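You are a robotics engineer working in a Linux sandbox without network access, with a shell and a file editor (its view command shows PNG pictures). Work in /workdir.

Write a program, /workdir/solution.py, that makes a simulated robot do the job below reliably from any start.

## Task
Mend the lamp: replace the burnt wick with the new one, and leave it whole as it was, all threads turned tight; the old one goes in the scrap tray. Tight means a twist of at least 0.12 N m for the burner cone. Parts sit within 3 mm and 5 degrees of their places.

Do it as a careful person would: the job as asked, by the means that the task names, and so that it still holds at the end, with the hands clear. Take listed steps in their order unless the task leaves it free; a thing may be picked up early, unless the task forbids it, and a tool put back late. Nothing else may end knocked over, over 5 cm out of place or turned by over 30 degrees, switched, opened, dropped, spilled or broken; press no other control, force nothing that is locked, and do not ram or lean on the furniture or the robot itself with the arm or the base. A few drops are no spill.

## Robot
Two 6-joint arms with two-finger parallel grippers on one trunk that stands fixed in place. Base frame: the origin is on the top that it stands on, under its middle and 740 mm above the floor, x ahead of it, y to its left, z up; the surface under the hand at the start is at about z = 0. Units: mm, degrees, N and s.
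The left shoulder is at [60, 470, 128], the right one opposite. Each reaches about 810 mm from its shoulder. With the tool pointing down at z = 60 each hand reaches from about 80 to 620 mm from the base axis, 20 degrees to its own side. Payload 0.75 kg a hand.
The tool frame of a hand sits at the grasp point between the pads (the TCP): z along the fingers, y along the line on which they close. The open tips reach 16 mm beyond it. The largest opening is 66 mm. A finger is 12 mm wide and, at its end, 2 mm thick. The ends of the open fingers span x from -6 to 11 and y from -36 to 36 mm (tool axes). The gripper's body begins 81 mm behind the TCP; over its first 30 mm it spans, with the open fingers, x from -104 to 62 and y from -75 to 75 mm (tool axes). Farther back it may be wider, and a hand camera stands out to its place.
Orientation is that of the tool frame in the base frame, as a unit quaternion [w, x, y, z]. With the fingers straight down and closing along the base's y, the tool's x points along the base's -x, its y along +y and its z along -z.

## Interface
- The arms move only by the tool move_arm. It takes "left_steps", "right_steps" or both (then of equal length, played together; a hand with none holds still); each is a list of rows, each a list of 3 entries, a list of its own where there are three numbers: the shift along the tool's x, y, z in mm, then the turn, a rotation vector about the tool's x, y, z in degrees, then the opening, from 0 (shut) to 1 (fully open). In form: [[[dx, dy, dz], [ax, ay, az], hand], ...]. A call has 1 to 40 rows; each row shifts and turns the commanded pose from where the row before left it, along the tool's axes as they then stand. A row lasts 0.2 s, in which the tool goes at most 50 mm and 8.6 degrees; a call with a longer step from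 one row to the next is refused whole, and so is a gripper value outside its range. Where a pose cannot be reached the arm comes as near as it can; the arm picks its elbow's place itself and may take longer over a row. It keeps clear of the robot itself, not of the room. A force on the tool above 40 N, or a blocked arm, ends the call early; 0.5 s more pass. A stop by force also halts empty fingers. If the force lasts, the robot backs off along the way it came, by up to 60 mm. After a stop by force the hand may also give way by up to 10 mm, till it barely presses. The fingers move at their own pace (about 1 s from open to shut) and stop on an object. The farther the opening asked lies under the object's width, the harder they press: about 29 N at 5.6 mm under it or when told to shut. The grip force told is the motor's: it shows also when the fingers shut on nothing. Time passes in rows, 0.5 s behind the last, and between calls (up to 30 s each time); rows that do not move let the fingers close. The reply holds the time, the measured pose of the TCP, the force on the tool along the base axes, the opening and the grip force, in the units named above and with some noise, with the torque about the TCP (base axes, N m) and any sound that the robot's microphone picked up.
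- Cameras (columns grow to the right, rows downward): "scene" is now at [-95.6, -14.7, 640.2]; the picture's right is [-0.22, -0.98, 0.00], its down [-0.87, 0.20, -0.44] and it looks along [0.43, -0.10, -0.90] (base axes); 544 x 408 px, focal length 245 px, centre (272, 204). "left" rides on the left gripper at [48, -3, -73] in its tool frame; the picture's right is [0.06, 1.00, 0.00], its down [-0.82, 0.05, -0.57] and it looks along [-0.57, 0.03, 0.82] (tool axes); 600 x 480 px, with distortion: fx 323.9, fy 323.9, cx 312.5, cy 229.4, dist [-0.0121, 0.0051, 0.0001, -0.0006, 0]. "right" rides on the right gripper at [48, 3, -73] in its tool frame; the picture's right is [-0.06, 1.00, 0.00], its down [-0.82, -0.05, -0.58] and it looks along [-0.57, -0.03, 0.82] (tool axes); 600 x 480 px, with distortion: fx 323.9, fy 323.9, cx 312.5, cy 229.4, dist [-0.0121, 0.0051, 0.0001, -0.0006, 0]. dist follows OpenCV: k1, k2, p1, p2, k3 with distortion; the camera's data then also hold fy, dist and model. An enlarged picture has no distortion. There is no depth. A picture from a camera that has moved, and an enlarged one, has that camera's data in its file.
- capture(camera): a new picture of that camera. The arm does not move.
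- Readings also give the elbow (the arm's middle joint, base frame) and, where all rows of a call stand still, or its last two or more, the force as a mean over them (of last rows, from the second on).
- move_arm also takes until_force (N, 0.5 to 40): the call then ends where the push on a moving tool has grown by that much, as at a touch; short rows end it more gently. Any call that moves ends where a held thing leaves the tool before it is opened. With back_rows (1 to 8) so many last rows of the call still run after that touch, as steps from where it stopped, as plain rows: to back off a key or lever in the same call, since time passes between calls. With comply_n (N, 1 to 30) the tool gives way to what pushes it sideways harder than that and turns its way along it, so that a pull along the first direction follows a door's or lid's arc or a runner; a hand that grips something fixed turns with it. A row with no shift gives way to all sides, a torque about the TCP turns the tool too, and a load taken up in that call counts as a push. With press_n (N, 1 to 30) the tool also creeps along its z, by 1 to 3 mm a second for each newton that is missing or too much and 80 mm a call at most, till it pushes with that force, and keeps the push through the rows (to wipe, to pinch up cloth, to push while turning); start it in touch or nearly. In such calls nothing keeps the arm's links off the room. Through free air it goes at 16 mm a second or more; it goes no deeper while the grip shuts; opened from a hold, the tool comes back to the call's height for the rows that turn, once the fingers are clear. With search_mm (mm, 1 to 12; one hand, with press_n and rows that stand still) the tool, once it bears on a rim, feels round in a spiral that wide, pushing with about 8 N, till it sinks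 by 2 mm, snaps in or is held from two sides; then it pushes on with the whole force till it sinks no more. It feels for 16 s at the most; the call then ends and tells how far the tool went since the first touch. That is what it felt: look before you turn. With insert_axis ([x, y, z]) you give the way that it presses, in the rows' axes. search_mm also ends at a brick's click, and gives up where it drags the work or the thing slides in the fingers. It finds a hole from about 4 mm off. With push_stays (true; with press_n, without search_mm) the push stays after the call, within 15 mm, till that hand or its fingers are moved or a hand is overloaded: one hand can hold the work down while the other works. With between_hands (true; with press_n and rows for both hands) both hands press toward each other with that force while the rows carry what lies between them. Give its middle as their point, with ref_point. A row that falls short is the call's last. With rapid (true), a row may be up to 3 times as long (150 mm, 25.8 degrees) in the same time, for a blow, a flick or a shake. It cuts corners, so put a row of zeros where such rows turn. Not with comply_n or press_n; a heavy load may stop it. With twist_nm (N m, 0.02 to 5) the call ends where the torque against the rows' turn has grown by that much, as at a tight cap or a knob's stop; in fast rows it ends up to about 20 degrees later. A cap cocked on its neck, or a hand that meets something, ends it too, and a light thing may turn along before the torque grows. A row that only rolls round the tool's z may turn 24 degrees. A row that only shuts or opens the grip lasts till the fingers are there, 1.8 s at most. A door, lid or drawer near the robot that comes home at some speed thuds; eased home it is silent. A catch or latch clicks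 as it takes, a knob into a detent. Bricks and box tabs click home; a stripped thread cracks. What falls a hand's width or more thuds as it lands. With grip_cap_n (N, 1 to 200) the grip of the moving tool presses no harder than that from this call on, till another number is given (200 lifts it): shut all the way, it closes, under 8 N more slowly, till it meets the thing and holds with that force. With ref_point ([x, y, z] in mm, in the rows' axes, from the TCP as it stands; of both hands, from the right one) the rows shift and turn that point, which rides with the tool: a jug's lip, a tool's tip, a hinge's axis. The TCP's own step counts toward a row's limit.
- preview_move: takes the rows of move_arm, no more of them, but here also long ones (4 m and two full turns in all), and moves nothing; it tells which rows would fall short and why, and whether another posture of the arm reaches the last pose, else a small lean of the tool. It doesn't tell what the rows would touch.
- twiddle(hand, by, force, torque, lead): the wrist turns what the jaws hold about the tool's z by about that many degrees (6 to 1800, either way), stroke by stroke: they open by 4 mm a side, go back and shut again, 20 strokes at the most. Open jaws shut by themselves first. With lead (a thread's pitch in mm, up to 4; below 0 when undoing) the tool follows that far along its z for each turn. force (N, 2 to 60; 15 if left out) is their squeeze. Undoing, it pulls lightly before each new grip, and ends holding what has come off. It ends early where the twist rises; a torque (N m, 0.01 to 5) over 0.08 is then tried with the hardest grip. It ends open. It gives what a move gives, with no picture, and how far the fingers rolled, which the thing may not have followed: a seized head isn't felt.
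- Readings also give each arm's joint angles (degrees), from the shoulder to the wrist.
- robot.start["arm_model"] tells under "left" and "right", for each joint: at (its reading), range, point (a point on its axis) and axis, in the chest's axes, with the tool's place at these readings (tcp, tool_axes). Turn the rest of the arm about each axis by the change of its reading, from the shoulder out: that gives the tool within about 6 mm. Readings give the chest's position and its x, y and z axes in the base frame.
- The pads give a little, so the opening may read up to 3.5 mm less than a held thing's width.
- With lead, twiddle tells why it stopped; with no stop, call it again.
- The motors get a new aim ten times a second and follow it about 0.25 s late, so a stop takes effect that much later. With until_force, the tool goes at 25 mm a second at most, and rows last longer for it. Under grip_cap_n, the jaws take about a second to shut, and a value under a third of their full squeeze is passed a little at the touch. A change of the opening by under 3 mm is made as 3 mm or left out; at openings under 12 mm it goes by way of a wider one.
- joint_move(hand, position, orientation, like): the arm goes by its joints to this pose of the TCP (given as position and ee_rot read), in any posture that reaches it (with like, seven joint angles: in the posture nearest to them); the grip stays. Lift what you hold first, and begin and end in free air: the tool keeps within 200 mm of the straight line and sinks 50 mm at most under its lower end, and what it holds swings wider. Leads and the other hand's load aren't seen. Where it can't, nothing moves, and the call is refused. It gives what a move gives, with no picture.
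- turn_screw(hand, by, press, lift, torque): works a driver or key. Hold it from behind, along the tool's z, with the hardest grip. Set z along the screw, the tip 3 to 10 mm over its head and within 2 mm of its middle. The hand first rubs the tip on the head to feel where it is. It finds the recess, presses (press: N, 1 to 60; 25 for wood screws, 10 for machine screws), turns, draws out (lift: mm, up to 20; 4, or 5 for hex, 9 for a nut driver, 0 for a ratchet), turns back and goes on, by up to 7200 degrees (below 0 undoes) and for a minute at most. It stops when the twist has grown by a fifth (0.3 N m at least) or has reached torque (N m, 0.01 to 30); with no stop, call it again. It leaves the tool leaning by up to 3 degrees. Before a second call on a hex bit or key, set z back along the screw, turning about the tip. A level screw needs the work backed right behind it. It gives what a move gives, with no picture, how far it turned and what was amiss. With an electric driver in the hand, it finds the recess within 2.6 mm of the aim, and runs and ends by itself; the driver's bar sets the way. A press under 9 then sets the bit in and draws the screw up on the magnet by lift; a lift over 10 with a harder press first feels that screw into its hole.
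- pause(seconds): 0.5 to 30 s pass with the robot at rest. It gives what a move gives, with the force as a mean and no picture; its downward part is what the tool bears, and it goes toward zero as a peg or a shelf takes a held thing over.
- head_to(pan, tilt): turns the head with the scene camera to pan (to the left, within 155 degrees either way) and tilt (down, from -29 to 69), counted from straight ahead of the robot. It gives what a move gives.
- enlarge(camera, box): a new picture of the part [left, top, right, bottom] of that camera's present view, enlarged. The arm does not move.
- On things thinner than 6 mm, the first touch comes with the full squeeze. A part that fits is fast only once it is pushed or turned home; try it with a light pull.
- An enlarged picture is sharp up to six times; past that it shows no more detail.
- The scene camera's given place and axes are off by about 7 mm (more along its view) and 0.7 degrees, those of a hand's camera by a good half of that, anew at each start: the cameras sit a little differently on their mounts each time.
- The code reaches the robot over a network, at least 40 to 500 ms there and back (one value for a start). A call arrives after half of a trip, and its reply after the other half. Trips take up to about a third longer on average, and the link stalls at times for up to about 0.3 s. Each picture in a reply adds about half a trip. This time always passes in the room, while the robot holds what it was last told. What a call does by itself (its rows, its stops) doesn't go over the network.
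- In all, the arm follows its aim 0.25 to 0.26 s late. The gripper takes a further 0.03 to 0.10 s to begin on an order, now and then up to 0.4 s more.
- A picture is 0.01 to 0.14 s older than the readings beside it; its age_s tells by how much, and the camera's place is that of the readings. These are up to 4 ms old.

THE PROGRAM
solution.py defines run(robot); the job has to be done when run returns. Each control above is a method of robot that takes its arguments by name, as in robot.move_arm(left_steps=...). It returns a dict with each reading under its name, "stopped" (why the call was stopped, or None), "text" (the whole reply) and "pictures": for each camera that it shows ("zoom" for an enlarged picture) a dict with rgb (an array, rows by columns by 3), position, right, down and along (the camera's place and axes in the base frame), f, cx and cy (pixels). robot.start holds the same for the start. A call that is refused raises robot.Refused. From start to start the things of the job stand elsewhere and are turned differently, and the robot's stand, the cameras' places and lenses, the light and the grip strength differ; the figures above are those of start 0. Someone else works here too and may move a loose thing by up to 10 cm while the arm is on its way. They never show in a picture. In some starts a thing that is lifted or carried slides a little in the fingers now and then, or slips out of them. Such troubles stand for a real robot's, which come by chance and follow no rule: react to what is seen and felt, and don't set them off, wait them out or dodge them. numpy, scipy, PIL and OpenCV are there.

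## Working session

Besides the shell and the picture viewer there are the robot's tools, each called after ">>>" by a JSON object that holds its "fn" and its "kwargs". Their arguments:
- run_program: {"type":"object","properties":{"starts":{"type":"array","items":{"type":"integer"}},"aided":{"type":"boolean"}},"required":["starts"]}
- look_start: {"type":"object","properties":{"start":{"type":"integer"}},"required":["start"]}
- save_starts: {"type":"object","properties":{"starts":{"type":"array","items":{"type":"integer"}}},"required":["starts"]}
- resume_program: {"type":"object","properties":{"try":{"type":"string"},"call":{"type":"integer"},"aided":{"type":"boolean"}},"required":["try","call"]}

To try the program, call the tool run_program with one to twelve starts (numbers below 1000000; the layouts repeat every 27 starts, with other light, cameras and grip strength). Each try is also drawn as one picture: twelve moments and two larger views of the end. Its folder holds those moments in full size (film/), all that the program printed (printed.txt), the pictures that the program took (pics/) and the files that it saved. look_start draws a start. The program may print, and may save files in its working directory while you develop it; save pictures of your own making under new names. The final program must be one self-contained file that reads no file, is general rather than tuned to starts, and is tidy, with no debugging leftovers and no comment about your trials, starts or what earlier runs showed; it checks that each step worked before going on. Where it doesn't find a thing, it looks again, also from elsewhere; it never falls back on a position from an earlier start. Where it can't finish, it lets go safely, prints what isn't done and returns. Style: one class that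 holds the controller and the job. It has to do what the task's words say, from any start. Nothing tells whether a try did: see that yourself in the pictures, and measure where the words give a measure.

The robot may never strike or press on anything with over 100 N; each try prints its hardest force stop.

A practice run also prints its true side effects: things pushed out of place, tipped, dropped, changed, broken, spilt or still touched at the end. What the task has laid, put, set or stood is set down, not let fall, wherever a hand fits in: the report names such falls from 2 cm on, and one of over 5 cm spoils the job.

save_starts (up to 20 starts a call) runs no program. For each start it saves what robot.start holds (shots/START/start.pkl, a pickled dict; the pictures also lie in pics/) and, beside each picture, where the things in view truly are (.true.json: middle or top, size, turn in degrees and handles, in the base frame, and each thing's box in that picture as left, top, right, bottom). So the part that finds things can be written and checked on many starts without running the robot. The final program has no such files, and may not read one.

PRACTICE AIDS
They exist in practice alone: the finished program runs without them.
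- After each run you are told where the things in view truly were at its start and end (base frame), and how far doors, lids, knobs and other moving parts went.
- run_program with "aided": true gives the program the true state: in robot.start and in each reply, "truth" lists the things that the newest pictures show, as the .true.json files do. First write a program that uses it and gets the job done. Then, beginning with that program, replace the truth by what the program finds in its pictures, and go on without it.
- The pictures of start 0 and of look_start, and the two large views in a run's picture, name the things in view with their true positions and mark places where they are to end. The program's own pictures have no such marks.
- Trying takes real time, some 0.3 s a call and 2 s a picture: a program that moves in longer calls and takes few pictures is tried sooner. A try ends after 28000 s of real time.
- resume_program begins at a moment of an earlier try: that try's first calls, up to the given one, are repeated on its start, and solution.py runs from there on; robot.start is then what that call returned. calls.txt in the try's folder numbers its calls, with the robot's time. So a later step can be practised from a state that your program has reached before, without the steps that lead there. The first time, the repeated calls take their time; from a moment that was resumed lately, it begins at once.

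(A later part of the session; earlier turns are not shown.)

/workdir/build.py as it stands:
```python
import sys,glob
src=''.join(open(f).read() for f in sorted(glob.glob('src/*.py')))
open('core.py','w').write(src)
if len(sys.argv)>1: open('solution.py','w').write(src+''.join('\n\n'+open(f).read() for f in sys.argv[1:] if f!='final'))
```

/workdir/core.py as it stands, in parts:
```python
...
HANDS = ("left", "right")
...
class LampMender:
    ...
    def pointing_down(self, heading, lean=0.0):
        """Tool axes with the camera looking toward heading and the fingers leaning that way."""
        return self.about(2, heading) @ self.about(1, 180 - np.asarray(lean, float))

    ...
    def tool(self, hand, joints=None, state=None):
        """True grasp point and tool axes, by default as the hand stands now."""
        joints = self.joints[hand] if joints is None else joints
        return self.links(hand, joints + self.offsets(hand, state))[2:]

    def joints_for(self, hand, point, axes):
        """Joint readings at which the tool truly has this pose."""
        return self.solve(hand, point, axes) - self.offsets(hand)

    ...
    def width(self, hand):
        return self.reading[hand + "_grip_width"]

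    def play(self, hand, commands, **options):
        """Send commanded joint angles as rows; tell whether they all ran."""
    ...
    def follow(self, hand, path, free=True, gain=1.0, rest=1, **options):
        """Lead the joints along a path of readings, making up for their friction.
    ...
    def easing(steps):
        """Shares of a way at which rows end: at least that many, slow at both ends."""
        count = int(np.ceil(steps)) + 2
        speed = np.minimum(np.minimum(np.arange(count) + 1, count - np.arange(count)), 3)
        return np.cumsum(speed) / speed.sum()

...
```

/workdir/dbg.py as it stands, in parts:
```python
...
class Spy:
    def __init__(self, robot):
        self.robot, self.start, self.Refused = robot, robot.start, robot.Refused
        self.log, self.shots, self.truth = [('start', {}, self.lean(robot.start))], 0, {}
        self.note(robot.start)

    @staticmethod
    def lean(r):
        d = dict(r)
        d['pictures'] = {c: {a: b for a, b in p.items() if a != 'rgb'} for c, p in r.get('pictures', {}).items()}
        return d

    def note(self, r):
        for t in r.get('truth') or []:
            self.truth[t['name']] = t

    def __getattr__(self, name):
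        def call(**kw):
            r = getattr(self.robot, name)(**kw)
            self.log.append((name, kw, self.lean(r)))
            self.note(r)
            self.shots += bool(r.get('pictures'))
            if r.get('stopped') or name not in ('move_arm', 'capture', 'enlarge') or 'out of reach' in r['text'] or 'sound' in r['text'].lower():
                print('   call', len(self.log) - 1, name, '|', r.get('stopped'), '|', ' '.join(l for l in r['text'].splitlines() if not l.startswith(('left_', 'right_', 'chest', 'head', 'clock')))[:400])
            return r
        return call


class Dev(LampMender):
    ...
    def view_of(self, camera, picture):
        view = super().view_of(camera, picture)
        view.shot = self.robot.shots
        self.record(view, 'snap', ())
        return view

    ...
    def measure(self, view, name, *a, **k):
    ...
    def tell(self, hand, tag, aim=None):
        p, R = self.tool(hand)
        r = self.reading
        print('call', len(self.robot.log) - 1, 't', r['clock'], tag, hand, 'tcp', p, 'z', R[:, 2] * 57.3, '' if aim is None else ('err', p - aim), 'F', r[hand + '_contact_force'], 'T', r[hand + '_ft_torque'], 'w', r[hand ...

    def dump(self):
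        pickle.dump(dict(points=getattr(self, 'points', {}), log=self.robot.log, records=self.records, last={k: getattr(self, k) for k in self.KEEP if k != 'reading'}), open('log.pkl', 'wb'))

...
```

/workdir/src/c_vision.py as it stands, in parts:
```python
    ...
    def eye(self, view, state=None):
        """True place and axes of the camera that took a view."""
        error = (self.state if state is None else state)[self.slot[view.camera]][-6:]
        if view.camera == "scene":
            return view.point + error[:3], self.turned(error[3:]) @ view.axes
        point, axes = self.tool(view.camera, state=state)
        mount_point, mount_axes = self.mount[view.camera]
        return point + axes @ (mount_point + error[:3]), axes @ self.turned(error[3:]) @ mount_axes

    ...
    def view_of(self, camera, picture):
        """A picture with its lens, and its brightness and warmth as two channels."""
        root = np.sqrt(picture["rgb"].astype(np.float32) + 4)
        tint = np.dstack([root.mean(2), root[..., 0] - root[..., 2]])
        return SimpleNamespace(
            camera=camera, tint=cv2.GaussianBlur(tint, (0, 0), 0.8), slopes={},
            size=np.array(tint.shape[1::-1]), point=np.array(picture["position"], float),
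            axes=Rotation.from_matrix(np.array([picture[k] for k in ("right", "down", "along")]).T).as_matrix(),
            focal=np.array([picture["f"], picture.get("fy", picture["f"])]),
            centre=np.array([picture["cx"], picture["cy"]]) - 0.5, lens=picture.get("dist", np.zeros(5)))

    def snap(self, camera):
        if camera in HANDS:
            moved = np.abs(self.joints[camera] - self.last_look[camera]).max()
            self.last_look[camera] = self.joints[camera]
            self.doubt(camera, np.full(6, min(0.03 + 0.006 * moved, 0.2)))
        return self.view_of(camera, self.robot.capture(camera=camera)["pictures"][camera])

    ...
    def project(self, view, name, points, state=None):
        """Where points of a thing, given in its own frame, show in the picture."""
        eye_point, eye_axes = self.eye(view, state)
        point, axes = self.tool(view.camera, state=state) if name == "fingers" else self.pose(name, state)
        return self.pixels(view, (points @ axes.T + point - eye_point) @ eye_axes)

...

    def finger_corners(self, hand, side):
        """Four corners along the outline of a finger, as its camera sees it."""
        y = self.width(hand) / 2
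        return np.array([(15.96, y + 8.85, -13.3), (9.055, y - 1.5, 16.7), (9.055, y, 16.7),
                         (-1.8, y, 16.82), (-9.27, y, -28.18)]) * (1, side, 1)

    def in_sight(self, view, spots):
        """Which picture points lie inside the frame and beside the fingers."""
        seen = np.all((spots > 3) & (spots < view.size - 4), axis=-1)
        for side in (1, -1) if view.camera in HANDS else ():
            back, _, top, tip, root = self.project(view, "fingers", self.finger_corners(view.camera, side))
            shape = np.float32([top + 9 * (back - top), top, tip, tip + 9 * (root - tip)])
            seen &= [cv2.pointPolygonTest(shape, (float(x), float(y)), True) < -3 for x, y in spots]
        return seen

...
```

View /workdir/pics/a.png

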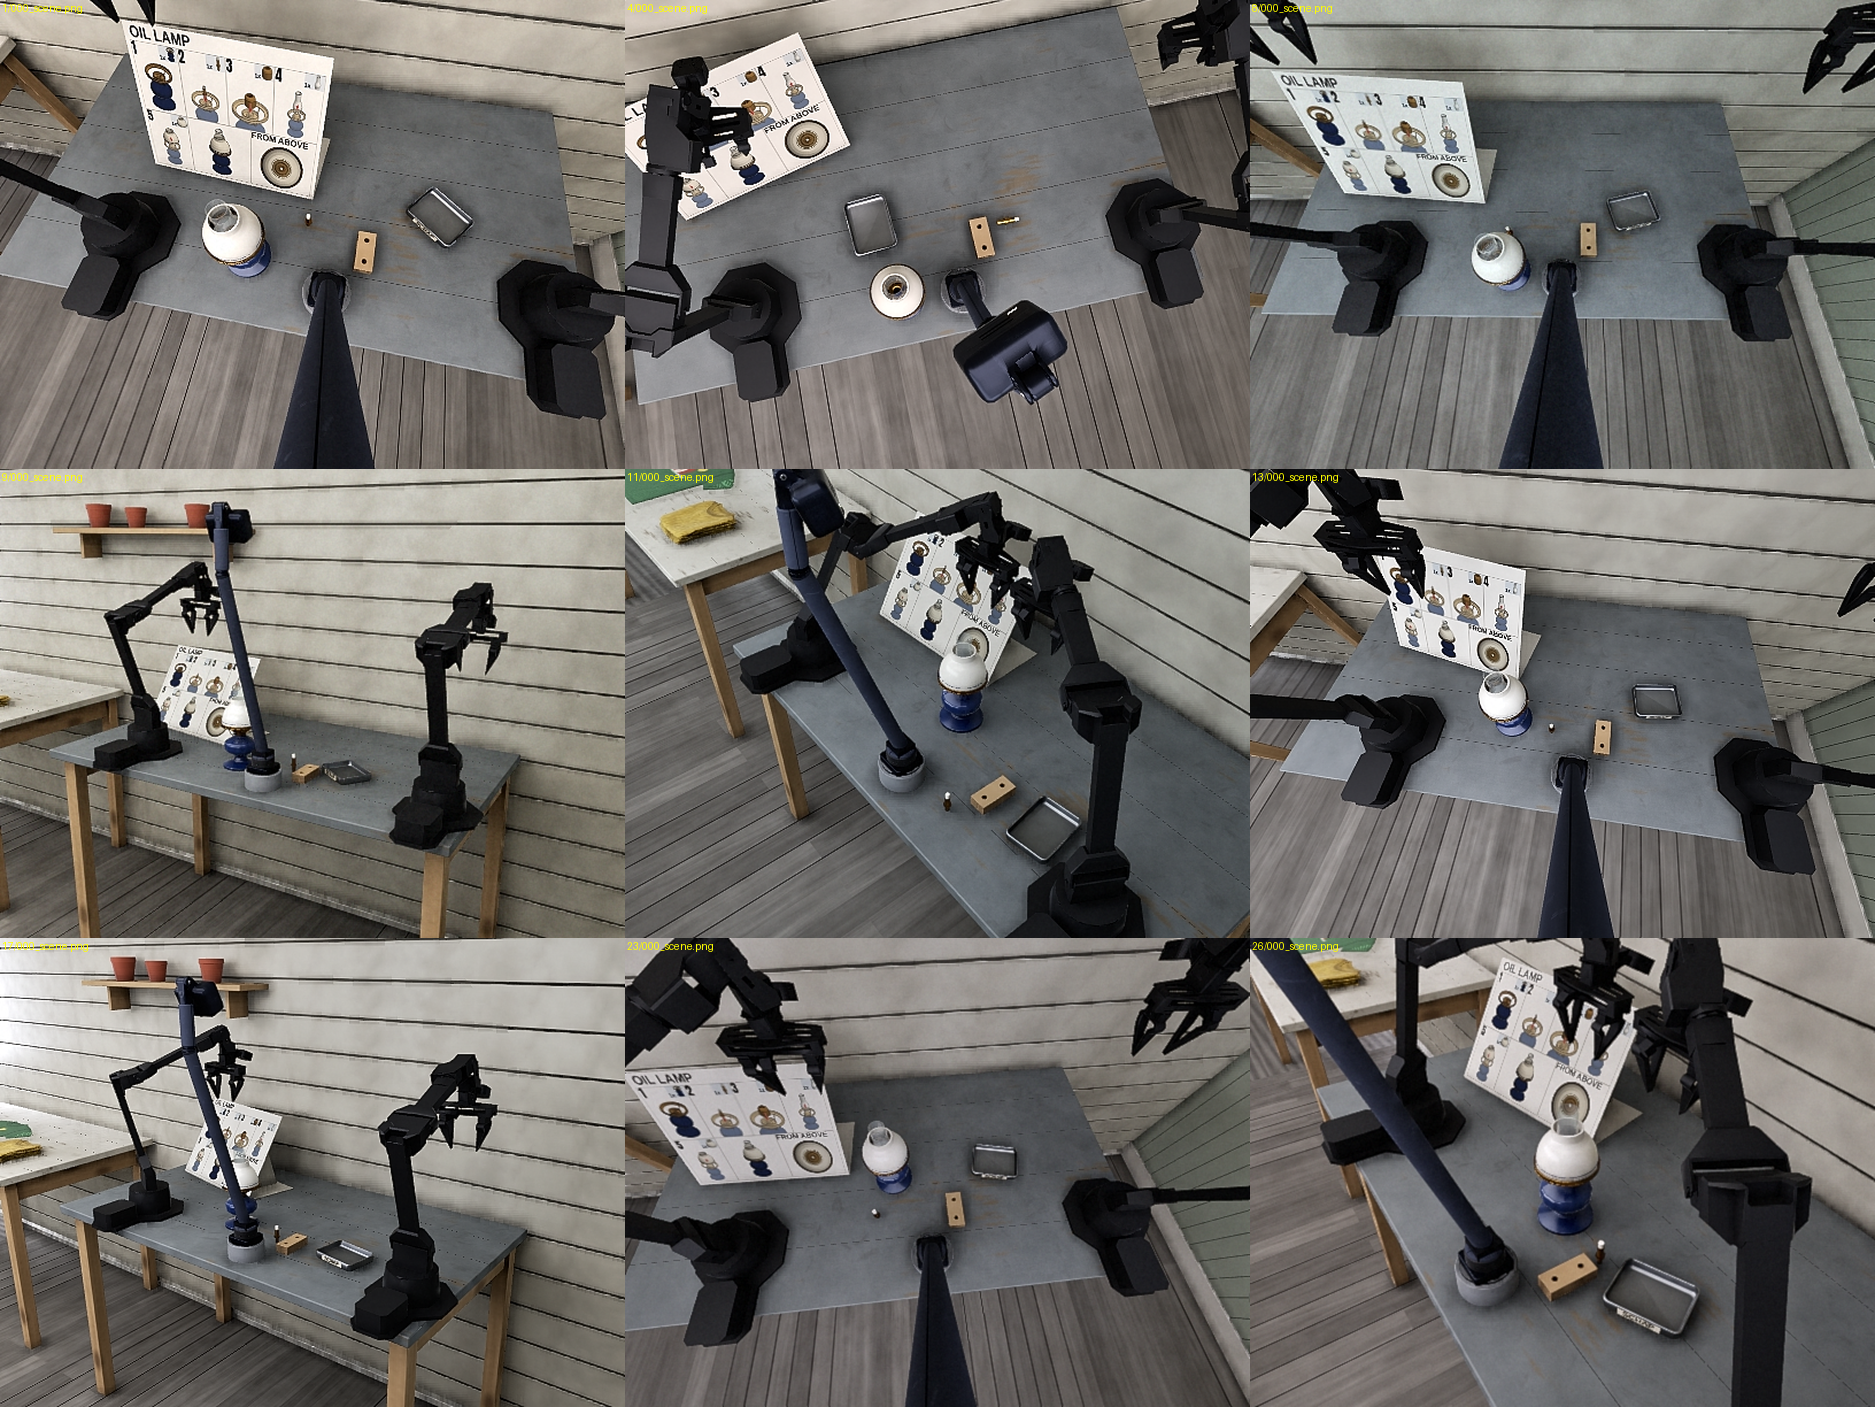

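```bash
cd /workdir; python3 - <<'E'
s=open('src/c_vision.py').read()
s=s.replace("point, axes = self.tool(view.camera, state=state)\n        mount_point","point, axes = self.tool(view.camera, view.joints, state)\n        mount_point")
s=s.replace("camera=camera, tint=cv2.GaussianBlur(tint, (0, 0), 0.8), slopes={},","camera=camera, tint=cv2.GaussianBlur(tint, (0, 0), 0.8), slopes={},\n            joints=self.joints.get(camera), width=self.width(camera) if camera in HANDS else None,")
s=s.replace('self.tool(view.camera, state=state) if name == "fingers"','self.tool(view.camera, view.joints, state) if name == "fingers"')
s=s.replace('def finger_corners(self, hand, side):','@staticmethod\n    def finger_corners(view, side):').replace('y = self.width(hand) / 2','y = view.width / 2').replace('self.finger_corners(view.camera, side)','self.finger_corners(view, side)')
open('src/c_vision.py','w').write(s)
E
cat > exp.py <<'E'
def run(robot):
    m = Dev(robot)
    try:
        explore(m)
    finally:
        m.dump()


def glide(m, h, q):
    n = np.abs((q - m.joints[h]) / (6, 5, 5, 7, 6, 7)).max()
    m.follow(h, m.joints[h] + np.outer(m.easing(n), q - m.joints[h]))


def explore(m):
    m.view_of('scene', m.robot.start['pictures']['scene'])
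    for h in HANDS:
        m.measure(m.view_of(h, m.robot.start['pictures'][h]), 'fingers', 30)
    def pose(h, waist, radial=180, z=360):
        a = waist * (-1 if h == 'left' else 1)
        return m.joints_for(h, np.r_[m.shoulder[h][:2] + radial * np.array([np.cos(np.radians(a)), np.sin(np.radians(a))]), z], m.pointing_down(a))
    for h in HANDS:
        glide(m, h, pose(h, 20))
    for h in HANDS:
        for w, r, z in ((20, 180, 360), (55, 180, 360), (90, 180, 360), (70, 320, 335)):
            glide(m, h, pose(h, w, r, z)); m.tell(h, 'survey')
            m.snap(h)
        glide(m, h, pose(h, 0))
    h = 'left'
    glide(m, h, pose(h, 60, 380, 310))
    c = m.command[h].copy()
    for a in np.r_[np.linspace(0, 1, 11), np.linspace(1, -1, 21)[1:], np.linspace(-1, 0, 11)[1:]]:
        m.play(h, np.array([c + a * np.array([1, 1.5, -1.3, 1, 1, 1])] * 2))
        print('STEP', round(a, 2), *m.joints[h].round(2), *m.reading[h + '_contact_force'], *m.reading[h + '_ft_torque'])
E
python3 build.py dbg.py exp.py
```

```text
(no output)
```

>>> {"fn": "run_program", "kwargs": {"starts": [1,4,6,8,9,10,11,13,15,20,23,24], "aided": true}}

```text
start 1: the program ran to its end; ended at 73 s after 62 calls; force stops 0; side effects: none; picture: runs/015_start1/film.png
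truly, at the start (base frame, mm): blue lamp base middle [57.0, 189.0, 67.0], turned -103.0 degrees; new wick middle [158.0, 69.0, 26.0], turned 9.0 degrees; glass chimney middle [57.0, 189.0, 175.0], turned -103.0 degrees; lamp shade middle [57.0, 189.0, 165.0], turned -103.0 degrees; scrap tray top [231.0, -233.0, 4.0], turned -129.0 degrees; leaflet middle [333.0, 275.0, 133.0], turned -94.0 degrees; scrap tray middle [231.0, -233.0, 11.0], turned -129.0 degrees
truly, at the end (base frame, mm): blue lamp base middle [57.0, 189.0, 67.0], turned -103.0 degrees; new wick middle [158.0, 69.0, 26.0], turned 9.0 degrees; glass chimney middle [57.0, 189.0, 175.0], turned -103.0 degrees; lamp shade middle [57.0, 189.0, 165.0], turned -103.0 degrees; burner cone middle [57.0, 189.0, 128.0], turned -103.0 degrees; burnt wick middle [57.0, 189.0, 126.0], turned -103.0 degrees; scrap tray top [231.0, -233.0, 4.0], turned -129.0 degrees; leaflet middle [333.0, 275.0, 133.0], turned -94.0 degrees; scrap tray middle [231.0, -233.0, 11.0], turned -129.0 degrees
6.6 -3.1 0.1 0.11 0.0
STEP 0.8 -59.01 8.19 64.81 1.2 107.76 0.69 -7.9 10.7 -10.3 -0.17 -0.02 0.0
STEP 0.9 -58.81 8.19 64.87 1.2 107.7 0.88 -7.1 10.5 -7.5 -0.08 0.06 0.01
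STEP 1.0 -58.72 8.7 64.34 1.5 108.41 0.97 -8.2 12.8 -11.7 -0.33 -0.12 0.05
STEP 0.9 -58.72 8.66 64.37 1.29 108.3 1.0 -6.6 9.7 -8.9 0.01 -0.1 0.03
STEP 0.8 -58.74 8.72 64.2 1.29 108.41 0.99 -6.3 9.8 -10.1 -0.23 -0.23 0.01
STEP 0.7 -58.75 8.65 64.16 1.24 108.37 0.87 -6.7 12.6 -10.3 -0.21 -0.22 0.0
STEP 0.6 -58.83 8.77 63.97 1.08 108.48 0.73 2.0 -2.1 4.0 0.2 0.02 0.02
STEP 0.5 -58.85 8.77 63.99 1.08 108.46 0.71 0.9 -0.4 0.8 -0.04 -0.09 -0.02
STEP 0.4 -59.14 8.68 64.57 1.02 107.82 0.39 3.0 -4.3 2.9 0.19 0.04 0.04
STEP 0.3 -59.25 8.64 64.66 1.02 107.77 0.28 3.5 -3.8 4.8 0.2 0.01 -0.02
STEP 0.2 -59.42 8.67 64.65 1.01 107.76 0.11 1.5 -1.3 -0.9 -0.11 -0.1 -0.06
STEP 0.1 -59.41 8.7 64.56 0.58 107.85 0.09 4.5 -6.5 4.3 0.1 0.0 -0.04
STEP 0.0 -59.54 8.65 64.66 0.58 107.79 -0.03 5.4 -8.6 6.2 0.11 0.03 -0.02
STEP -0.1 -59.66 8.55 64.95 0.53 107.44 -0.17 7.9 -13.7 9.5 0.33 0.11 0.02
STEP -0.2 -59.81 8.62 65.01 0.57 107.48 -0.31 9.5 -14.1 10.7 0.32 0.1 0.0
STEP -0.3 -59.88 8.52 65.18 0.51 107.51 -0.39 9.8 -14.1 9.8 0.23 0.09 -0.02
STEP -0.4 -60.0 8.21 65.63 0.32 106.99 -0.58 6.8 -10.7 5.4 0.13 -0.02 -0.02
STEP -0.5 -60.09 8.2 65.61 0.32 107.03 -0.67 6.7 -9.5 5.2 0.1 -0.01 -0.01
STEP -0.6 -60.17 8.06 65.68 0.27 106.94 -0.76 8.7 -14.4 8.9 0.19 -0.02 0.01
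STEP -0.7 -60.38 7.73 66.02 0.13 106.72 -0.85 9.3 -13.7 10.2 0.32 0.08 0.03
STEP -0.8 -60.55 7.59 66.3 0.12 106.59 -1.03 7.1 -9.2 4.3 0.03 -0.09 -0.02
STEP -0.9 -60.7 7.59 66.24 0.12 106.65 -1.18 7.3 -12.4 6.0 0.05 -0.08 -0.03
STEP -1.0 -60.68 7.21 66.6 -0.12 106.38 -1.13 9.3 -13.6 9.9 0.31 0.09 0.05
STEP -0.9 -60.69 7.18 66.64 -0.12 106.37 -1.14 3.5 -8.0 2.7 0.05 -0.08 0.05
STEP -0.8 -60.68 7.17 66.61 -0.12 106.41 -1.13 2.9 -5.9 0.2 0.0 -0.1 0.04
STEP -0.7 -60.52 7.2 66.53 -0.14 106.72 -1.07 -3.5 4.2 -9.1 -0.31 -0.12 0.03
STEP -0.6 -60.42 7.12 66.54 -0.08 106.69 -0.95 -3.0 5.1 -8.7 -0.29 -0.18 0.06
STEP -0.5 -60.22 7.11 66.46 -0.12 106.63 -0.66 -3.7 5.4 -8.8 -0.19 -0.13 0.04
STEP -0.4 -60.02 7.11 66.42 -0.12 106.67 -0.47 -2.8 2.8 -5.7 -0.03 0.0 0.03
STEP -0.3 -60.01 7.06 66.31 -0.02 106.89 -0.53 -4.6 8.1 -9.6 -0.34 -0.09 -0.01
STEP -0.2 -59.82 7.16 66.04 -0.02 107.05 -0.23 -6.0 9.5 -10.3 -0.35 -0.07 0.01
STEP -0.1 -59.69 7.09 65.93 0.0 106.98 -0.1 -6.0 10.7 -11.1 -0.31 -0.12 -0.03
STEP 0.0 -59.64 7.12 65.65 0.16 107.19 -0.1 -7.1 12.3 -11.4 -0.3 -0.12 0.02

start 4: the program ran to its end; ended at 86 s after 62 calls; force stops 0; side effects: none; picture: runs/015_start4/film.png
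truly, at the start (base frame, mm): blue lamp base middle [17.0, 138.0, 67.0], turned -91.0 degrees; new wick middle [138.0, -140.0, 8.0], turned -3.0 degrees; glass chimney middle [17.0, 138.0, 175.0], turned -91.0 degrees; lamp shade middle [17.0, 138.0, 165.0], turned -91.0 degrees; burner cone middle [17.0, 138.0, 128.0], turned -91.0 degrees; scrap tray top [195.0, 175.0, 4.0], turned -176.0 degrees; leaflet middle [445.0, 413.0, 133.0], turned -76.0 degrees; scrap tray middle [195.0, 175.0, 11.0], turned -176.0 degrees
truly, at the end (base frame, mm): blue lamp base middle [17.0, 138.0, 67.0], turned -91.0 degrees; new wick middle [138.0, -140.0, 8.0], turned -3.0 degrees; glass chimney middle [17.0, 138.0, 175.0], turned -91.0 degrees; lamp shade middle [17.0, 138.0, 165.0], turned -91.0 degrees; burner cone middle [17.0, 138.0, 128.0], turned -91.0 degrees; scrap tray top [195.0, 175.0, 4.0], turned -176.0 degrees; scrap tray middle [195.0, 175.0, 11.0], turned -176.0 degrees; leaflet middle [445.0, 413.0, 133.0], turned -76.0 degrees
.0 -4.3 -0.05 0.05 -0.01
STEP 0.8 -59.73 8.09 64.59 0.99 107.98 0.73 -8.0 11.2 -8.8 -0.12 0.03 0.02
STEP 0.9 -59.66 8.58 63.97 1.24 108.38 0.73 -7.4 11.7 -10.1 -0.41 -0.12 -0.01
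STEP 1.0 -59.61 8.51 64.08 1.31 108.24 0.95 -5.4 8.1 -5.4 -0.17 0.03 0.01
STEP 0.9 -59.67 8.57 64.01 1.3 108.26 0.89 -2.0 4.1 -0.6 0.0 0.1 -0.04
STEP 0.8 -59.67 8.58 64.01 1.3 108.24 0.88 -2.0 5.1 -2.5 -0.2 -0.02 -0.07
STEP 0.7 -59.79 8.57 64.04 1.3 108.22 0.76 -1.2 5.9 -3.4 0.02 0.05 -0.02
STEP 0.6 -59.92 8.61 63.99 1.3 108.24 0.63 -3.4 6.1 -4.7 -0.22 -0.08 -0.03
STEP 0.5 -59.94 8.66 63.91 1.13 108.31 0.41 -1.2 2.4 -1.3 0.17 -0.02 0.01
STEP 0.4 -60.04 8.65 63.95 1.13 108.28 0.31 1.2 -1.6 2.0 0.19 0.02 0.02
STEP 0.3 -60.24 8.66 63.92 1.13 108.31 0.27 0.9 -0.1 1.2 0.23 0.02 -0.01
STEP 0.2 -60.29 8.68 64.27 0.63 108.06 0.16 5.8 -9.0 8.3 0.32 0.17 -0.02
STEP 0.1 -60.34 8.66 64.5 0.68 108.01 0.03 5.9 -9.6 9.2 0.32 0.29 -0.06
STEP 0.0 -60.37 8.66 64.55 0.41 107.94 -0.09 6.7 -10.2 7.8 0.42 0.14 -0.02
STEP -0.1 -60.39 8.62 64.61 0.41 107.93 -0.11 5.7 -9.5 6.9 0.15 0.05 -0.01
STEP -0.2 -60.52 8.56 64.69 0.4 107.91 -0.24 6.1 -8.6 4.3 -0.01 -0.08 -0.01
STEP -0.3 -60.68 8.27 65.41 0.36 107.31 -0.32 10.0 -13.9 9.3 0.37 0.11 -0.05
STEP -0.4 -60.89 8.16 65.55 0.35 107.29 -0.53 8.5 -13.5 8.9 0.4 0.12 -0.02
STEP -0.5 -61.0 8.06 65.55 0.35 107.39 -0.64 8.5 -12.1 7.5 0.26 0.07 -0.04
STEP -0.6 -61.06 8.04 65.55 0.35 107.41 -0.7 7.7 -10.1 6.3 0.27 0.05 -0.02
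STEP -0.7 -61.2 7.92 65.77 0.31 107.15 -0.85 4.7 -6.3 0.8 0.17 -0.02 0.01
STEP -0.8 -61.22 7.74 65.9 -0.08 106.72 -1.14 7.6 -13.9 8.2 0.38 0.1 0.0
STEP -0.9 -61.4 7.64 66.01 -0.19 106.65 -1.35 9.6 -14.3 9.3 0.31 0.03 0.0
STEP -1.0 -61.39 7.54 65.91 -0.56 106.77 -1.13 6.4 -14.1 7.4 -0.05 -0.14 0.08
STEP -0.9 -61.42 7.43 66.16 -0.45 106.68 -1.13 8.4 -13.0 8.9 0.26 0.27 -0.06
STEP -0.8 -61.39 7.4 66.23 -0.45 106.64 -1.11 4.0 -7.1 3.7 0.05 0.14 0.0
STEP -0.7 -61.38 7.39 66.23 -0.45 106.66 -1.25 3.3 -8.4 2.7 0.13 0.15 -0.03
STEP -0.6 -61.37 7.28 66.35 -0.12 106.57 -1.15 1.8 -5.0 2.1 -0.19 0.04 0.0
STEP -0.5 -61.29 7.39 66.03 -0.15 107.04 -1.08 -3.3 4.8 -8.3 -0.37 -0.12 0.03
STEP -0.4 -60.98 7.36 65.88 -0.18 107.05 -0.77 -2.7 4.3 -7.3 -0.29 -0.11 -0.02
STEP -0.3 -60.87 7.27 65.95 -0.12 106.98 -0.65 -2.8 3.6 -3.8 -0.05 0.02 -0.02
STEP -0.2 -60.87 7.34 65.33 0.21 107.45 -0.55 -6.1 9.8 -9.6 -0.4 -0.14 0.02
STEP -0.1 -60.84 7.37 65.27 0.21 107.48 -0.37 -3.6 4.5 -4.3 -0.24 -0.04 -0.04
STEP 0.0 -60.81 7.38 65.24 0.21 107.5 -0.33 -3.8 4.8 -5.1 -0.26 -0.03 0.0

start 6: the program ran to its end; ended at 87 s after 62 calls; force stops 0; side effects: none; picture: runs/015_start6/film.png
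truly, at the start (base frame, mm): blue lamp base middle [258.0, -47.0, 67.0], turned -20.0 degrees; new wick middle [138.0, 126.0, 26.0], turned 43.0 degrees; glass chimney middle [258.0, -47.0, 175.0], turned -20.0 degrees; lamp shade middle [258.0, -47.0, 165.0], turned -20.0 degrees; scrap tray top [217.0, -242.0, 4.0], turned -102.0 degrees; leaflet middle [450.0, 367.0, 133.0], turned -97.0 degrees; scrap tray middle [217.0, -242.0, 11.0], turned -102.0 degrees
truly, at the end (base frame, mm): blue lamp base middle [258.0, -47.0, 67.0], turned -20.0 degrees; new wick middle [138.0, 126.0, 26.0], turned 43.0 degrees; glass chimney middle [258.0, -47.0, 175.0], turned -20.0 degrees; lamp shade middle [258.0, -47.0, 165.0], turned -20.0 degrees; scrap tray top [217.0, -242.0, 4.0], turned -102.0 degrees; leaflet middle [450.0, 367.0, 133.0], turned -97.0 degrees; scrap tray middle [217.0, -242.0, 11.0], turned -102.0 degrees
0.37 -3.2 2.5 -1.2 0.1 0.15 0.01
STEP 0.8 -59.46 8.75 64.05 0.92 108.22 0.56 -6.6 12.1 -11.5 -0.42 -0.12 0.01
STEP 0.9 -59.4 8.77 63.9 0.92 108.34 0.63 -8.3 11.9 -9.9 -0.41 -0.16 -0.02
STEP 1.0 -59.16 8.85 63.89 0.92 108.27 0.97 -8.4 11.1 -9.2 -0.32 -0.06 -0.01
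STEP 0.9 -59.14 8.87 63.85 0.92 108.29 0.88 -3.0 6.7 -5.7 -0.18 0.0 -0.02
STEP 0.8 -59.14 8.9 63.81 0.92 108.3 0.99 -2.9 6.7 -3.9 -0.2 -0.04 -0.05
STEP 0.7 -59.22 8.93 63.79 0.92 108.3 0.81 4.4 -5.7 7.3 0.33 0.18 0.02
STEP 0.6 -59.32 8.92 63.78 0.92 108.32 0.71 0.1 1.2 0.1 0.09 0.08 -0.01
STEP 0.5 -59.5 8.91 63.82 0.92 108.29 0.52 3.0 -2.1 3.0 0.15 0.06 -0.04
STEP 0.4 -59.71 8.93 63.76 0.91 108.33 0.31 -0.4 2.6 -1.7 -0.14 -0.08 0.01
STEP 0.3 -59.78 8.92 64.0 0.86 107.95 0.23 4.7 -7.9 8.5 0.38 0.12 -0.04
STEP 0.2 -59.74 8.83 64.33 0.8 107.81 0.09 5.8 -9.2 9.2 0.41 0.16 0.02
STEP 0.1 -59.82 8.87 64.46 0.79 107.9 0.01 6.0 -9.3 8.5 0.36 0.15 0.0
STEP 0.0 -59.9 8.88 64.45 0.41 107.82 -0.29 7.3 -12.2 9.1 0.39 0.11 0.01
STEP -0.1 -59.96 8.85 64.49 0.41 107.81 -0.35 6.0 -10.3 7.5 0.17 0.03 -0.02
STEP -0.2 -59.98 8.72 64.83 -0.02 107.63 -0.24 7.4 -13.0 9.1 0.42 0.14 0.05
STEP -0.3 -60.02 8.69 64.88 -0.02 107.62 -0.28 7.9 -11.0 7.6 0.37 0.08 0.01
STEP -0.4 -60.1 8.67 64.9 -0.02 107.61 -0.2 4.6 -5.4 0.9 0.03 -0.05 -0.01
STEP -0.5 -60.19 8.42 65.12 -0.22 107.27 -0.5 8.7 -12.9 9.1 0.42 0.13 -0.02
STEP -0.6 -60.23 8.39 65.2 -0.22 107.22 -0.55 7.8 -12.9 9.7 0.41 0.12 0.01
STEP -0.7 -60.52 8.23 65.45 -0.16 107.03 -0.72 7.5 -10.8 5.8 0.15 0.0 0.01
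STEP -0.8 -60.77 8.21 65.46 -0.16 107.04 -0.97 6.1 -10.6 5.4 0.14 -0.02 0.01
STEP -0.9 -60.79 7.67 65.98 -0.45 106.62 -1.18 7.1 -10.9 7.3 0.42 0.12 0.02
STEP -1.0 -61.03 7.61 66.1 -0.45 106.56 -1.41 5.6 -8.8 3.8 0.11 -0.04 0.03
STEP -0.9 -61.04 7.62 66.06 -0.45 106.6 -1.43 6.1 -9.6 4.5 0.12 -0.01 0.03
STEP -0.8 -61.05 7.59 66.07 -0.45 106.61 -1.43 6.5 -12.5 7.3 0.38 0.09 0.06
STEP -0.7 -61.04 7.51 66.17 -0.39 106.5 -1.31 4.5 -9.8 4.6 0.27 0.04 0.05
STEP -0.6 -61.01 7.6 65.96 -0.35 106.77 -1.36 -2.7 2.2 -7.7 -0.41 -0.09 -0.01
STEP -0.5 -60.79 7.62 65.85 -0.29 106.76 -1.13 -2.1 1.5 -5.8 -0.27 -0.07 0.0
STEP -0.4 -60.59 7.6 65.84 -0.29 106.8 -0.93 -1.4 1.1 -5.0 -0.13 0.01 0.02
STEP -0.3 -60.41 7.52 65.29 -0.16 107.23 -0.55 -4.3 7.4 -9.2 -0.35 -0.21 0.06
STEP -0.2 -60.23 7.59 65.05 -0.16 107.4 -0.38 -4.3 4.2 -5.8 -0.23 -0.2 0.01
STEP -0.1 -60.12 7.61 65.02 -0.16 107.4 -0.26 -3.7 4.6 -4.1 -0.06 -0.1 0.03
STEP 0.0 -60.15 7.55 64.95 0.0 107.5 -0.25 -4.7 7.5 -6.1 -0.3 -0.05 -0.04

start 8: the program ran to its end; ended at 78 s after 62 calls; force stops 0; side effects: none; picture: runs/015_start8/film.png
truly, at the start (base frame, mm): blue lamp base middle [26.0, 134.0, 67.0], turned -72.0 degrees; new wick middle [127.0, 142.0, 26.0], turned -42.0 degrees; glass chimney middle [26.0, 134.0, 175.0], turned -72.0 degrees; lamp shade middle [26.0, 134.0, 165.0], turned -72.0 degrees; scrap tray top [201.0, -198.0, 4.0], turned -75.0 degrees; leaflet middle [332.0, 429.0, 133.0], turned -94.0 degrees; scrap tray middle [201.0, -198.0, 11.0], turned -75.0 degrees
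truly, at the end (base frame, mm): blue lamp base middle [26.0, 134.0, 67.0], turned -72.0 degrees; new wick middle [127.0, 142.0, 26.0], turned -42.0 degrees; glass chimney middle [26.0, 134.0, 175.0], turned -72.0 degrees; lamp shade middle [26.0, 134.0, 165.0], turned -72.0 degrees; burner cone middle [26.0, 134.0, 128.0], turned -72.0 degrees; scrap tray top [201.0, -198.0, 4.0], turned -75.0 degrees; leaflet middle [332.0, 429.0, 133.0], turned -94.0 degrees; scrap tray middle [201.0, -198.0, 11.0], turned -75.0 degrees
 -6.9 9.5 -6.9 -0.02 0.06 0.03
STEP 0.8 -59.21 8.49 64.16 0.92 108.36 0.51 -7.1 10.2 -7.6 -0.05 0.04 0.03
STEP 0.9 -59.14 8.77 64.11 1.28 108.46 0.58 -6.8 11.1 -9.4 -0.34 -0.09 -0.03
STEP 1.0 -59.04 8.86 64.09 1.28 108.38 0.84 -7.8 10.8 -10.8 -0.29 -0.07 0.02
STEP 0.9 -59.04 8.9 64.02 1.28 108.42 0.85 -5.5 10.7 -9.1 -0.37 -0.11 -0.06
STEP 0.8 -59.03 8.98 63.91 1.29 108.45 0.85 1.5 -3.4 4.3 0.38 0.15 0.0
STEP 0.7 -59.03 8.96 63.97 1.28 108.4 0.85 2.9 -4.4 5.6 0.15 0.09 -0.02
STEP 0.6 -59.07 8.95 64.0 1.28 108.38 0.81 0.7 1.0 0.1 0.15 0.01 -0.04
STEP 0.5 -59.37 8.91 64.17 1.28 108.27 0.51 4.4 -8.1 7.8 0.26 0.12 0.01
STEP 0.4 -59.42 8.95 64.59 1.11 107.85 0.4 6.0 -7.8 6.0 0.16 0.03 0.0
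STEP 0.3 -59.48 8.84 64.84 0.94 107.76 0.28 5.1 -9.4 6.8 0.28 0.09 0.05
STEP 0.2 -59.5 8.83 64.85 0.94 107.75 0.27 4.3 -7.6 4.4 0.23 0.06 0.08
STEP 0.1 -59.53 8.85 65.2 0.45 107.51 0.19 7.0 -12.8 8.6 0.38 0.14 -0.01
STEP 0.0 -59.49 8.81 65.22 0.34 107.48 0.1 1.4 0.1 -4.0 -0.08 -0.17 0.02
STEP -0.1 -59.62 8.83 65.17 0.34 107.51 -0.03 1.9 -2.7 -2.2 -0.09 -0.13 -0.01
STEP -0.2 -59.84 8.79 65.11 0.39 107.5 -0.13 5.4 -8.1 4.0 0.34 0.12 -0.04
STEP -0.3 -60.06 8.75 65.17 0.39 107.49 -0.35 6.2 -9.9 5.2 0.11 -0.03 -0.01
STEP -0.4 -60.13 8.4 65.54 0.09 107.04 -0.36 8.0 -14.2 10.1 0.37 0.13 0.03
STEP -0.5 -60.21 8.38 65.57 0.09 107.03 -0.43 5.3 -8.5 3.3 0.19 0.0 0.05
STEP -0.6 -60.45 8.3 65.62 0.15 106.97 -0.4 6.3 -8.7 1.7 -0.08 -0.07 0.01
STEP -0.7 -60.47 7.86 66.11 -0.53 106.66 -0.46 6.5 -12.5 8.6 0.3 0.1 -0.02
STEP -0.8 -60.46 7.84 66.13 -0.53 106.66 -0.45 5.3 -11.0 5.4 0.18 0.0 -0.02
STEP -0.9 -60.52 7.93 65.8 -0.59 107.0 -0.69 8.3 -12.7 9.3 0.28 0.1 -0.02
STEP -1.0 -60.54 7.89 65.85 -0.59 106.99 -0.71 5.6 -9.3 3.6 0.14 -0.01 -0.01
STEP -0.9 -60.62 7.81 65.94 -0.53 106.88 -0.77 8.3 -13.5 9.6 0.35 0.08 -0.01
STEP -0.8 -60.65 7.73 66.12 -0.53 106.77 -0.8 5.0 -10.3 6.1 0.25 0.07 -0.02
STEP -0.7 -60.58 7.74 66.09 -0.53 106.8 -0.83 -0.8 -0.7 -3.8 -0.17 -0.08 0.01
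STEP -0.6 -60.52 7.77 65.84 -0.53 107.03 -0.77 0.0 0.9 -4.5 -0.22 -0.05 0.01
STEP -0.5 -60.35 7.66 66.0 -0.57 106.82 -0.61 1.4 -5.7 1.1 0.05 0.07 0.04
STEP -0.4 -60.37 7.6 65.86 -0.2 107.09 -0.53 -3.5 7.0 -9.2 -0.39 -0.13 -0.01
STEP -0.3 -60.32 7.75 65.45 -0.2 107.36 -0.37 -4.4 7.2 -8.9 -0.37 -0.14 0.03
STEP -0.2 -60.02 7.67 65.51 -0.24 107.22 -0.09 -1.2 -0.4 -2.6 -0.01 0.03 0.06
STEP -0.1 -59.95 7.68 65.47 -0.24 107.24 -0.02 -3.4 3.9 -4.5 -0.15 -0.02 0.01
STEP 0.0 -59.99 7.67 65.15 0.46 107.57 0.05 -6.1 10.3 -9.8 -0.38 -0.15 0.0

start 9: the program ran to its end; ended at 90 s after 62 calls; force stops 0; side effects: none; picture: runs/015_start9/film.png
truly, at the start (base frame, mm): blue lamp base middle [101.0, 147.0, 67.0], turned -35.0 degrees; new wick middle [137.0, -14.0, 26.0], turned -173.0 degrees; glass chimney middle [101.0, 147.0, 175.0], turned -35.0 degrees; lamp shade middle [101.0, 147.0, 165.0], turned -35.0 degrees; scrap tray top [181.0, -161.0, 4.0], turned -126.0 degrees; leaflet middle [354.0, 469.0, 133.0], turned -100.0 degrees
truly, at the end (base frame, mm): blue lamp base middle [101.0, 147.0, 67.0], turned -35.0 degrees; new wick middle [137.0, -14.0, 26.0], turned -173.0 degrees; glass chimney middle [101.0, 147.0, 175.0], turned -35.0 degrees; lamp shade middle [101.0, 147.0, 165.0], turned -35.0 degrees; burner cone middle [101.0, 147.0, 128.0], turned -35.0 degrees; burnt wick middle [101.0, 147.0, 126.0], turned -35.0 degrees; scrap tray top [181.0, -161.0, 4.0], turned -126.0 degrees; leaflet middle [354.0, 469.0, 133.0], turned -100.0 degrees; scrap tray middle [181.0, -161.0, 11.0], turned -126.0 degrees
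 0.0
STEP 0.8 -59.56 8.63 64.34 0.84 108.4 0.6 -8.2 13.4 -12.4 -0.28 -0.1 -0.04
STEP 0.9 -59.39 8.56 64.48 0.74 108.28 0.74 -5.5 8.3 -6.7 -0.21 -0.03 0.0
STEP 1.0 -59.24 8.65 64.32 0.75 108.35 0.88 -3.0 2.6 -1.8 0.06 0.08 -0.03
STEP 0.9 -59.24 8.68 64.28 0.75 108.36 0.89 -6.5 8.3 -8.5 -0.24 -0.07 -0.02
STEP 0.8 -59.24 8.69 64.22 0.75 108.41 0.89 -4.7 8.6 -7.7 -0.23 -0.08 -0.04
STEP 0.7 -59.39 8.69 64.23 0.74 108.41 0.74 -1.3 3.4 -1.9 -0.2 -0.01 -0.07
STEP 0.6 -59.4 8.7 64.23 0.74 108.39 0.83 2.5 -3.5 6.0 0.3 0.18 0.0
STEP 0.5 -59.54 8.7 64.25 0.74 108.37 0.69 0.1 1.2 -0.6 0.05 0.0 -0.04
STEP 0.4 -59.73 8.68 64.28 0.73 108.37 0.49 0.6 1.8 -1.6 -0.18 -0.11 -0.01
STEP 0.3 -59.68 8.7 64.29 0.32 108.1 0.51 7.2 -10.1 8.6 0.33 0.08 -0.01
STEP 0.2 -59.78 8.59 64.53 0.31 107.97 0.31 5.4 -7.4 6.5 0.16 0.06 -0.03
STEP 0.1 -59.86 8.56 64.59 0.31 107.95 0.23 4.8 -6.3 6.6 0.22 0.06 -0.05
STEP 0.0 -60.1 8.57 64.53 0.31 107.99 -0.01 5.7 -8.3 6.7 0.05 -0.03 -0.05
STEP -0.1 -60.07 8.57 64.68 -0.19 107.97 -0.03 7.1 -11.7 10.2 0.35 0.11 -0.04
STEP -0.2 -60.21 8.62 65.06 -0.25 107.63 -0.03 9.1 -15.7 11.5 0.32 0.18 -0.03
STEP -0.3 -60.38 8.56 65.18 -0.25 107.59 -0.19 6.8 -12.0 6.5 0.08 0.08 -0.02
STEP -0.4 -60.51 8.5 65.26 -0.25 107.57 -0.32 7.4 -12.6 6.9 0.09 0.05 -0.02
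STEP -0.5 -60.47 7.93 65.88 -0.71 107.12 -0.41 3.7 -6.4 2.1 -0.2 -0.06 -0.07
STEP -0.6 -60.47 7.91 65.87 -0.71 107.15 -0.42 6.6 -9.5 5.7 0.01 -0.01 -0.02
STEP -0.7 -60.74 7.88 65.88 -0.55 107.12 -0.64 6.5 -9.9 4.4 0.0 -0.03 -0.04
STEP -0.8 -60.86 7.82 66.0 -0.55 107.06 -0.76 6.8 -8.9 5.3 0.0 -0.02 -0.02
STEP -0.9 -60.84 7.46 66.38 -1.04 106.5 -0.72 7.8 -13.5 9.1 0.28 0.1 -0.03
STEP -1.0 -60.93 7.34 66.51 -1.04 106.48 -0.96 6.6 -10.6 6.9 0.18 0.02 -0.01
STEP -0.9 -60.95 7.31 66.54 -1.04 106.49 -0.98 6.0 -12.2 7.8 0.21 0.01 0.02
STEP -0.8 -60.89 7.3 66.55 -1.04 106.49 -0.93 5.2 -12.5 6.8 0.18 -0.01 0.02
STEP -0.7 -60.75 7.43 66.33 -1.02 106.98 -0.78 -1.8 2.1 -7.3 -0.32 -0.17 0.04
STEP -0.6 -60.7 7.33 66.39 -1.06 106.87 -0.75 -1.5 1.5 -5.2 -0.24 -0.18 0.02
STEP -0.5 -60.66 7.29 66.3 -0.69 107.08 -0.76 -4.4 8.0 -9.5 -0.34 -0.12 0.01
STEP -0.4 -60.59 7.35 66.14 -0.69 107.18 -0.53 -5.8 8.0 -10.8 -0.26 -0.06 0.01
STEP -0.3 -60.47 7.35 66.08 -0.63 107.14 -0.4 -3.0 3.9 -5.2 -0.09 0.03 -0.01
STEP -0.2 -60.42 7.41 65.94 -0.63 107.23 -0.34 -3.0 3.4 -4.8 -0.08 0.01 -0.01
STEP -0.1 -60.42 7.35 65.8 -0.1 107.46 -0.34 -8.0 11.7 -12.4 -0.33 -0.11 0.03
STEP 0.0 -60.3 7.4 65.65 -0.09 107.56 -0.08 -7.2 12.3 -11.0 -0.3 -0.12 -0.01

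start 10: the program ran to its end; ended at 78 s after 62 calls; force stops 0; side effects: none; picture: runs/015_start10/film.png
truly, at the start (base frame, mm): blue lamp base middle [201.0, 113.0, 67.0], turned -17.0 degrees; new wick middle [240.0, -69.0, 26.0], turned 114.0 degrees; glass chimney middle [201.0, 113.0, 175.0], turned -17.0 degrees; lamp shade middle [201.0, 113.0, 165.0], turned -17.0 degrees; scrap tray top [166.0, -267.0, 4.0], turned -58.0 degrees; leaflet middle [463.0, 361.0, 133.0], turned -91.0 degrees; scrap tray middle [166.0, -267.0, 11.0], turned -58.0 degrees
truly, at the end (base frame, mm): blue lamp base middle [201.0, 113.0, 67.0], turned -17.0 degrees; new wick middle [240.0, -69.0, 26.0], turned 114.0 degrees; glass chimney middle [201.0, 113.0, 175.0], turned -17.0 degrees; lamp shade middle [201.0, 113.0, 165.0], turned -17.0 degrees; burner cone middle [201.0, 113.0, 128.0], turned -17.0 degrees; burnt wick middle [201.0, 113.0, 126.0], turned -17.0 degrees; scrap tray top [166.0, -267.0, 4.0], turned -58.0 degrees; leaflet middle [463.0, 361.0, 133.0], turned -91.0 degrees; scrap tray middle [166.0, -267.0, 11.0], turned -58.0 degrees
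2.2 -0.36 -0.12 -0.03
STEP 0.8 -59.37 8.75 64.3 1.01 108.28 0.68 -6.3 9.2 -8.3 -0.32 -0.09 0.0
STEP 0.9 -59.23 8.78 64.24 1.01 108.31 0.82 -6.0 8.6 -6.8 -0.08 0.01 0.03
STEP 1.0 -59.19 9.03 64.15 1.21 108.52 0.92 -9.5 14.2 -12.4 -0.39 -0.13 -0.02
STEP 0.9 -59.23 9.09 64.05 1.31 108.61 0.76 -5.8 8.0 -7.5 -0.32 -0.07 -0.01
STEP 0.8 -59.17 9.0 64.34 1.12 108.04 0.91 1.2 -2.0 1.7 0.16 0.11 0.06
STEP 0.7 -59.2 8.99 64.37 1.12 108.02 0.88 0.8 1.1 0.6 0.06 -0.02 0.0
STEP 0.6 -59.49 9.01 64.31 1.27 108.03 0.63 -2.3 6.1 -5.9 -0.24 -0.17 -0.01
STEP 0.5 -59.66 9.0 64.31 1.27 108.05 0.47 0.3 1.1 -2.9 -0.16 -0.17 -0.01
STEP 0.4 -59.81 9.01 64.29 1.27 108.05 0.31 2.3 -2.3 1.1 -0.15 -0.14 -0.03
STEP 0.3 -59.78 9.02 64.27 0.67 108.13 0.32 3.4 -5.4 3.3 0.04 0.14 -0.03
STEP 0.2 -59.93 9.0 64.33 0.67 108.09 0.17 3.2 -4.3 1.4 0.04 0.05 -0.05
STEP 0.1 -59.96 9.0 64.33 0.67 108.09 0.14 3.1 -3.1 1.2 -0.2 -0.04 -0.05
STEP 0.0 -59.97 9.0 64.5 0.34 108.01 0.14 8.4 -13.9 10.7 0.41 0.13 -0.04
STEP -0.1 -60.0 8.96 64.57 0.34 107.98 0.1 8.8 -12.0 9.4 0.36 0.15 -0.02
STEP -0.2 -60.14 8.98 64.96 0.27 107.67 -0.06 7.7 -13.1 7.4 0.24 0.1 0.01
STEP -0.3 -60.36 8.88 65.05 0.33 107.57 -0.26 8.3 -12.3 6.9 0.13 0.02 -0.01
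STEP -0.4 -60.38 8.64 65.3 -0.09 107.34 -0.3 8.8 -17.2 11.2 0.38 0.14 -0.01
STEP -0.5 -60.41 8.6 65.34 -0.09 107.34 -0.43 9.9 -15.3 9.3 0.27 0.06 -0.01
STEP -0.6 -60.52 8.56 65.35 -0.09 107.37 -0.55 6.0 -10.4 5.4 0.12 0.01 0.01
STEP -0.7 -60.6 8.38 65.37 -0.4 107.35 -0.71 9.2 -13.3 10.8 0.37 0.13 -0.06
STEP -0.8 -60.72 8.22 65.65 -0.45 107.08 -0.85 8.6 -15.0 9.7 0.21 0.09 -0.01
STEP -0.9 -60.94 8.17 65.69 -0.45 107.08 -1.06 8.1 -14.6 8.5 0.18 0.05 -0.01
STEP -1.0 -60.98 7.98 65.82 -0.66 107.03 -1.07 9.2 -15.1 10.1 0.31 0.07 -0.01
STEP -0.9 -60.98 7.85 66.09 -0.66 106.89 -1.07 8.2 -16.0 10.9 0.36 0.14 0.02
STEP -0.8 -60.83 7.76 66.14 -0.59 106.82 -1.1 4.2 -7.1 2.7 0.13 -0.02 0.06
STEP -0.7 -60.76 7.69 66.26 -0.39 106.9 -0.96 -1.8 4.3 -8.2 -0.42 -0.1 0.01
STEP -0.6 -60.71 7.68 66.19 -0.39 106.97 -0.92 -3.4 5.1 -8.3 -0.39 -0.12 0.01
STEP -0.5 -60.53 7.8 65.9 -0.39 107.15 -0.74 -2.1 4.9 -7.9 -0.18 -0.01 0.01
STEP -0.4 -60.54 7.75 65.96 -0.22 107.1 -0.7 -1.7 2.1 -4.4 -0.16 0.02 0.06
STEP -0.3 -60.4 7.76 65.88 -0.22 107.16 -0.56 -0.6 -0.5 -2.7 0.06 0.12 0.03
STEP -0.2 -60.28 7.76 65.83 -0.16 107.12 -0.42 -4.8 7.1 -9.5 -0.08 0.03 -0.01
STEP -0.1 -60.27 7.76 65.74 0.38 107.24 -0.41 -5.4 8.1 -9.7 -0.16 -0.04 0.01
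STEP 0.0 -60.26 7.79 65.67 0.38 107.28 -0.24 -0.7 -0.3 0.0 0.08 0.13 0.0

start 11: the program ran to its end; ended at 75 s after 62 calls; force stops 0; side effects: none; picture: runs/015_start11/film.png
truly, at the start (base frame, mm): blue lamp base middle [214.0, 57.0, 67.0], turned -96.0 degrees; new wick middle [16.0, -134.0, 26.0], turned 87.0 degrees; glass chimney middle [214.0, 57.0, 175.0], turned -96.0 degrees; lamp shade middle [214.0, 57.0, 165.0], turned -96.0 degrees; burner cone middle [214.0, 57.0, 128.0], turned -96.0 degrees; scrap tray top [131.0, -297.0, 4.0], turned -172.0 degrees; leaflet middle [410.0, 315.0, 133.0], turned -86.0 degrees; scrap tray middle [131.0, -297.0, 11.0], turned -172.0 degrees
truly, at the end (base frame, mm): blue lamp base middle [214.0, 57.0, 67.0], turned -96.0 degrees; new wick middle [16.0, -134.0, 26.0], turned 87.0 degrees; glass chimney middle [214.0, 57.0, 175.0], turned -96.0 degrees; lamp shade middle [214.0, 57.0, 165.0], turned -96.0 degrees; scrap tray top [131.0, -297.0, 4.0], turned -172.0 degrees; leaflet middle [410.0, 315.0, 133.0], turned -86.0 degrees; scrap tray middle [131.0, -297.0, 11.0], turned -172.0 degrees
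2.4 -10.7 -0.37 -0.14 0.01
STEP 0.8 -59.04 8.23 64.07 0.62 108.29 0.64 -6.7 10.3 -8.3 -0.29 -0.1 -0.01
STEP 0.9 -59.07 8.45 64.11 0.77 108.24 0.66 -8.2 13.2 -12.5 -0.32 -0.12 0.0
STEP 1.0 -58.83 8.82 63.74 0.76 108.5 0.89 -8.7 12.7 -13.6 -0.39 -0.18 0.02
STEP 0.9 -58.83 8.87 63.61 0.76 108.58 0.9 -7.9 12.0 -12.0 -0.37 -0.1 0.0
STEP 0.8 -58.84 8.9 63.55 0.76 108.61 0.89 -2.1 5.0 -4.3 -0.28 -0.11 -0.08
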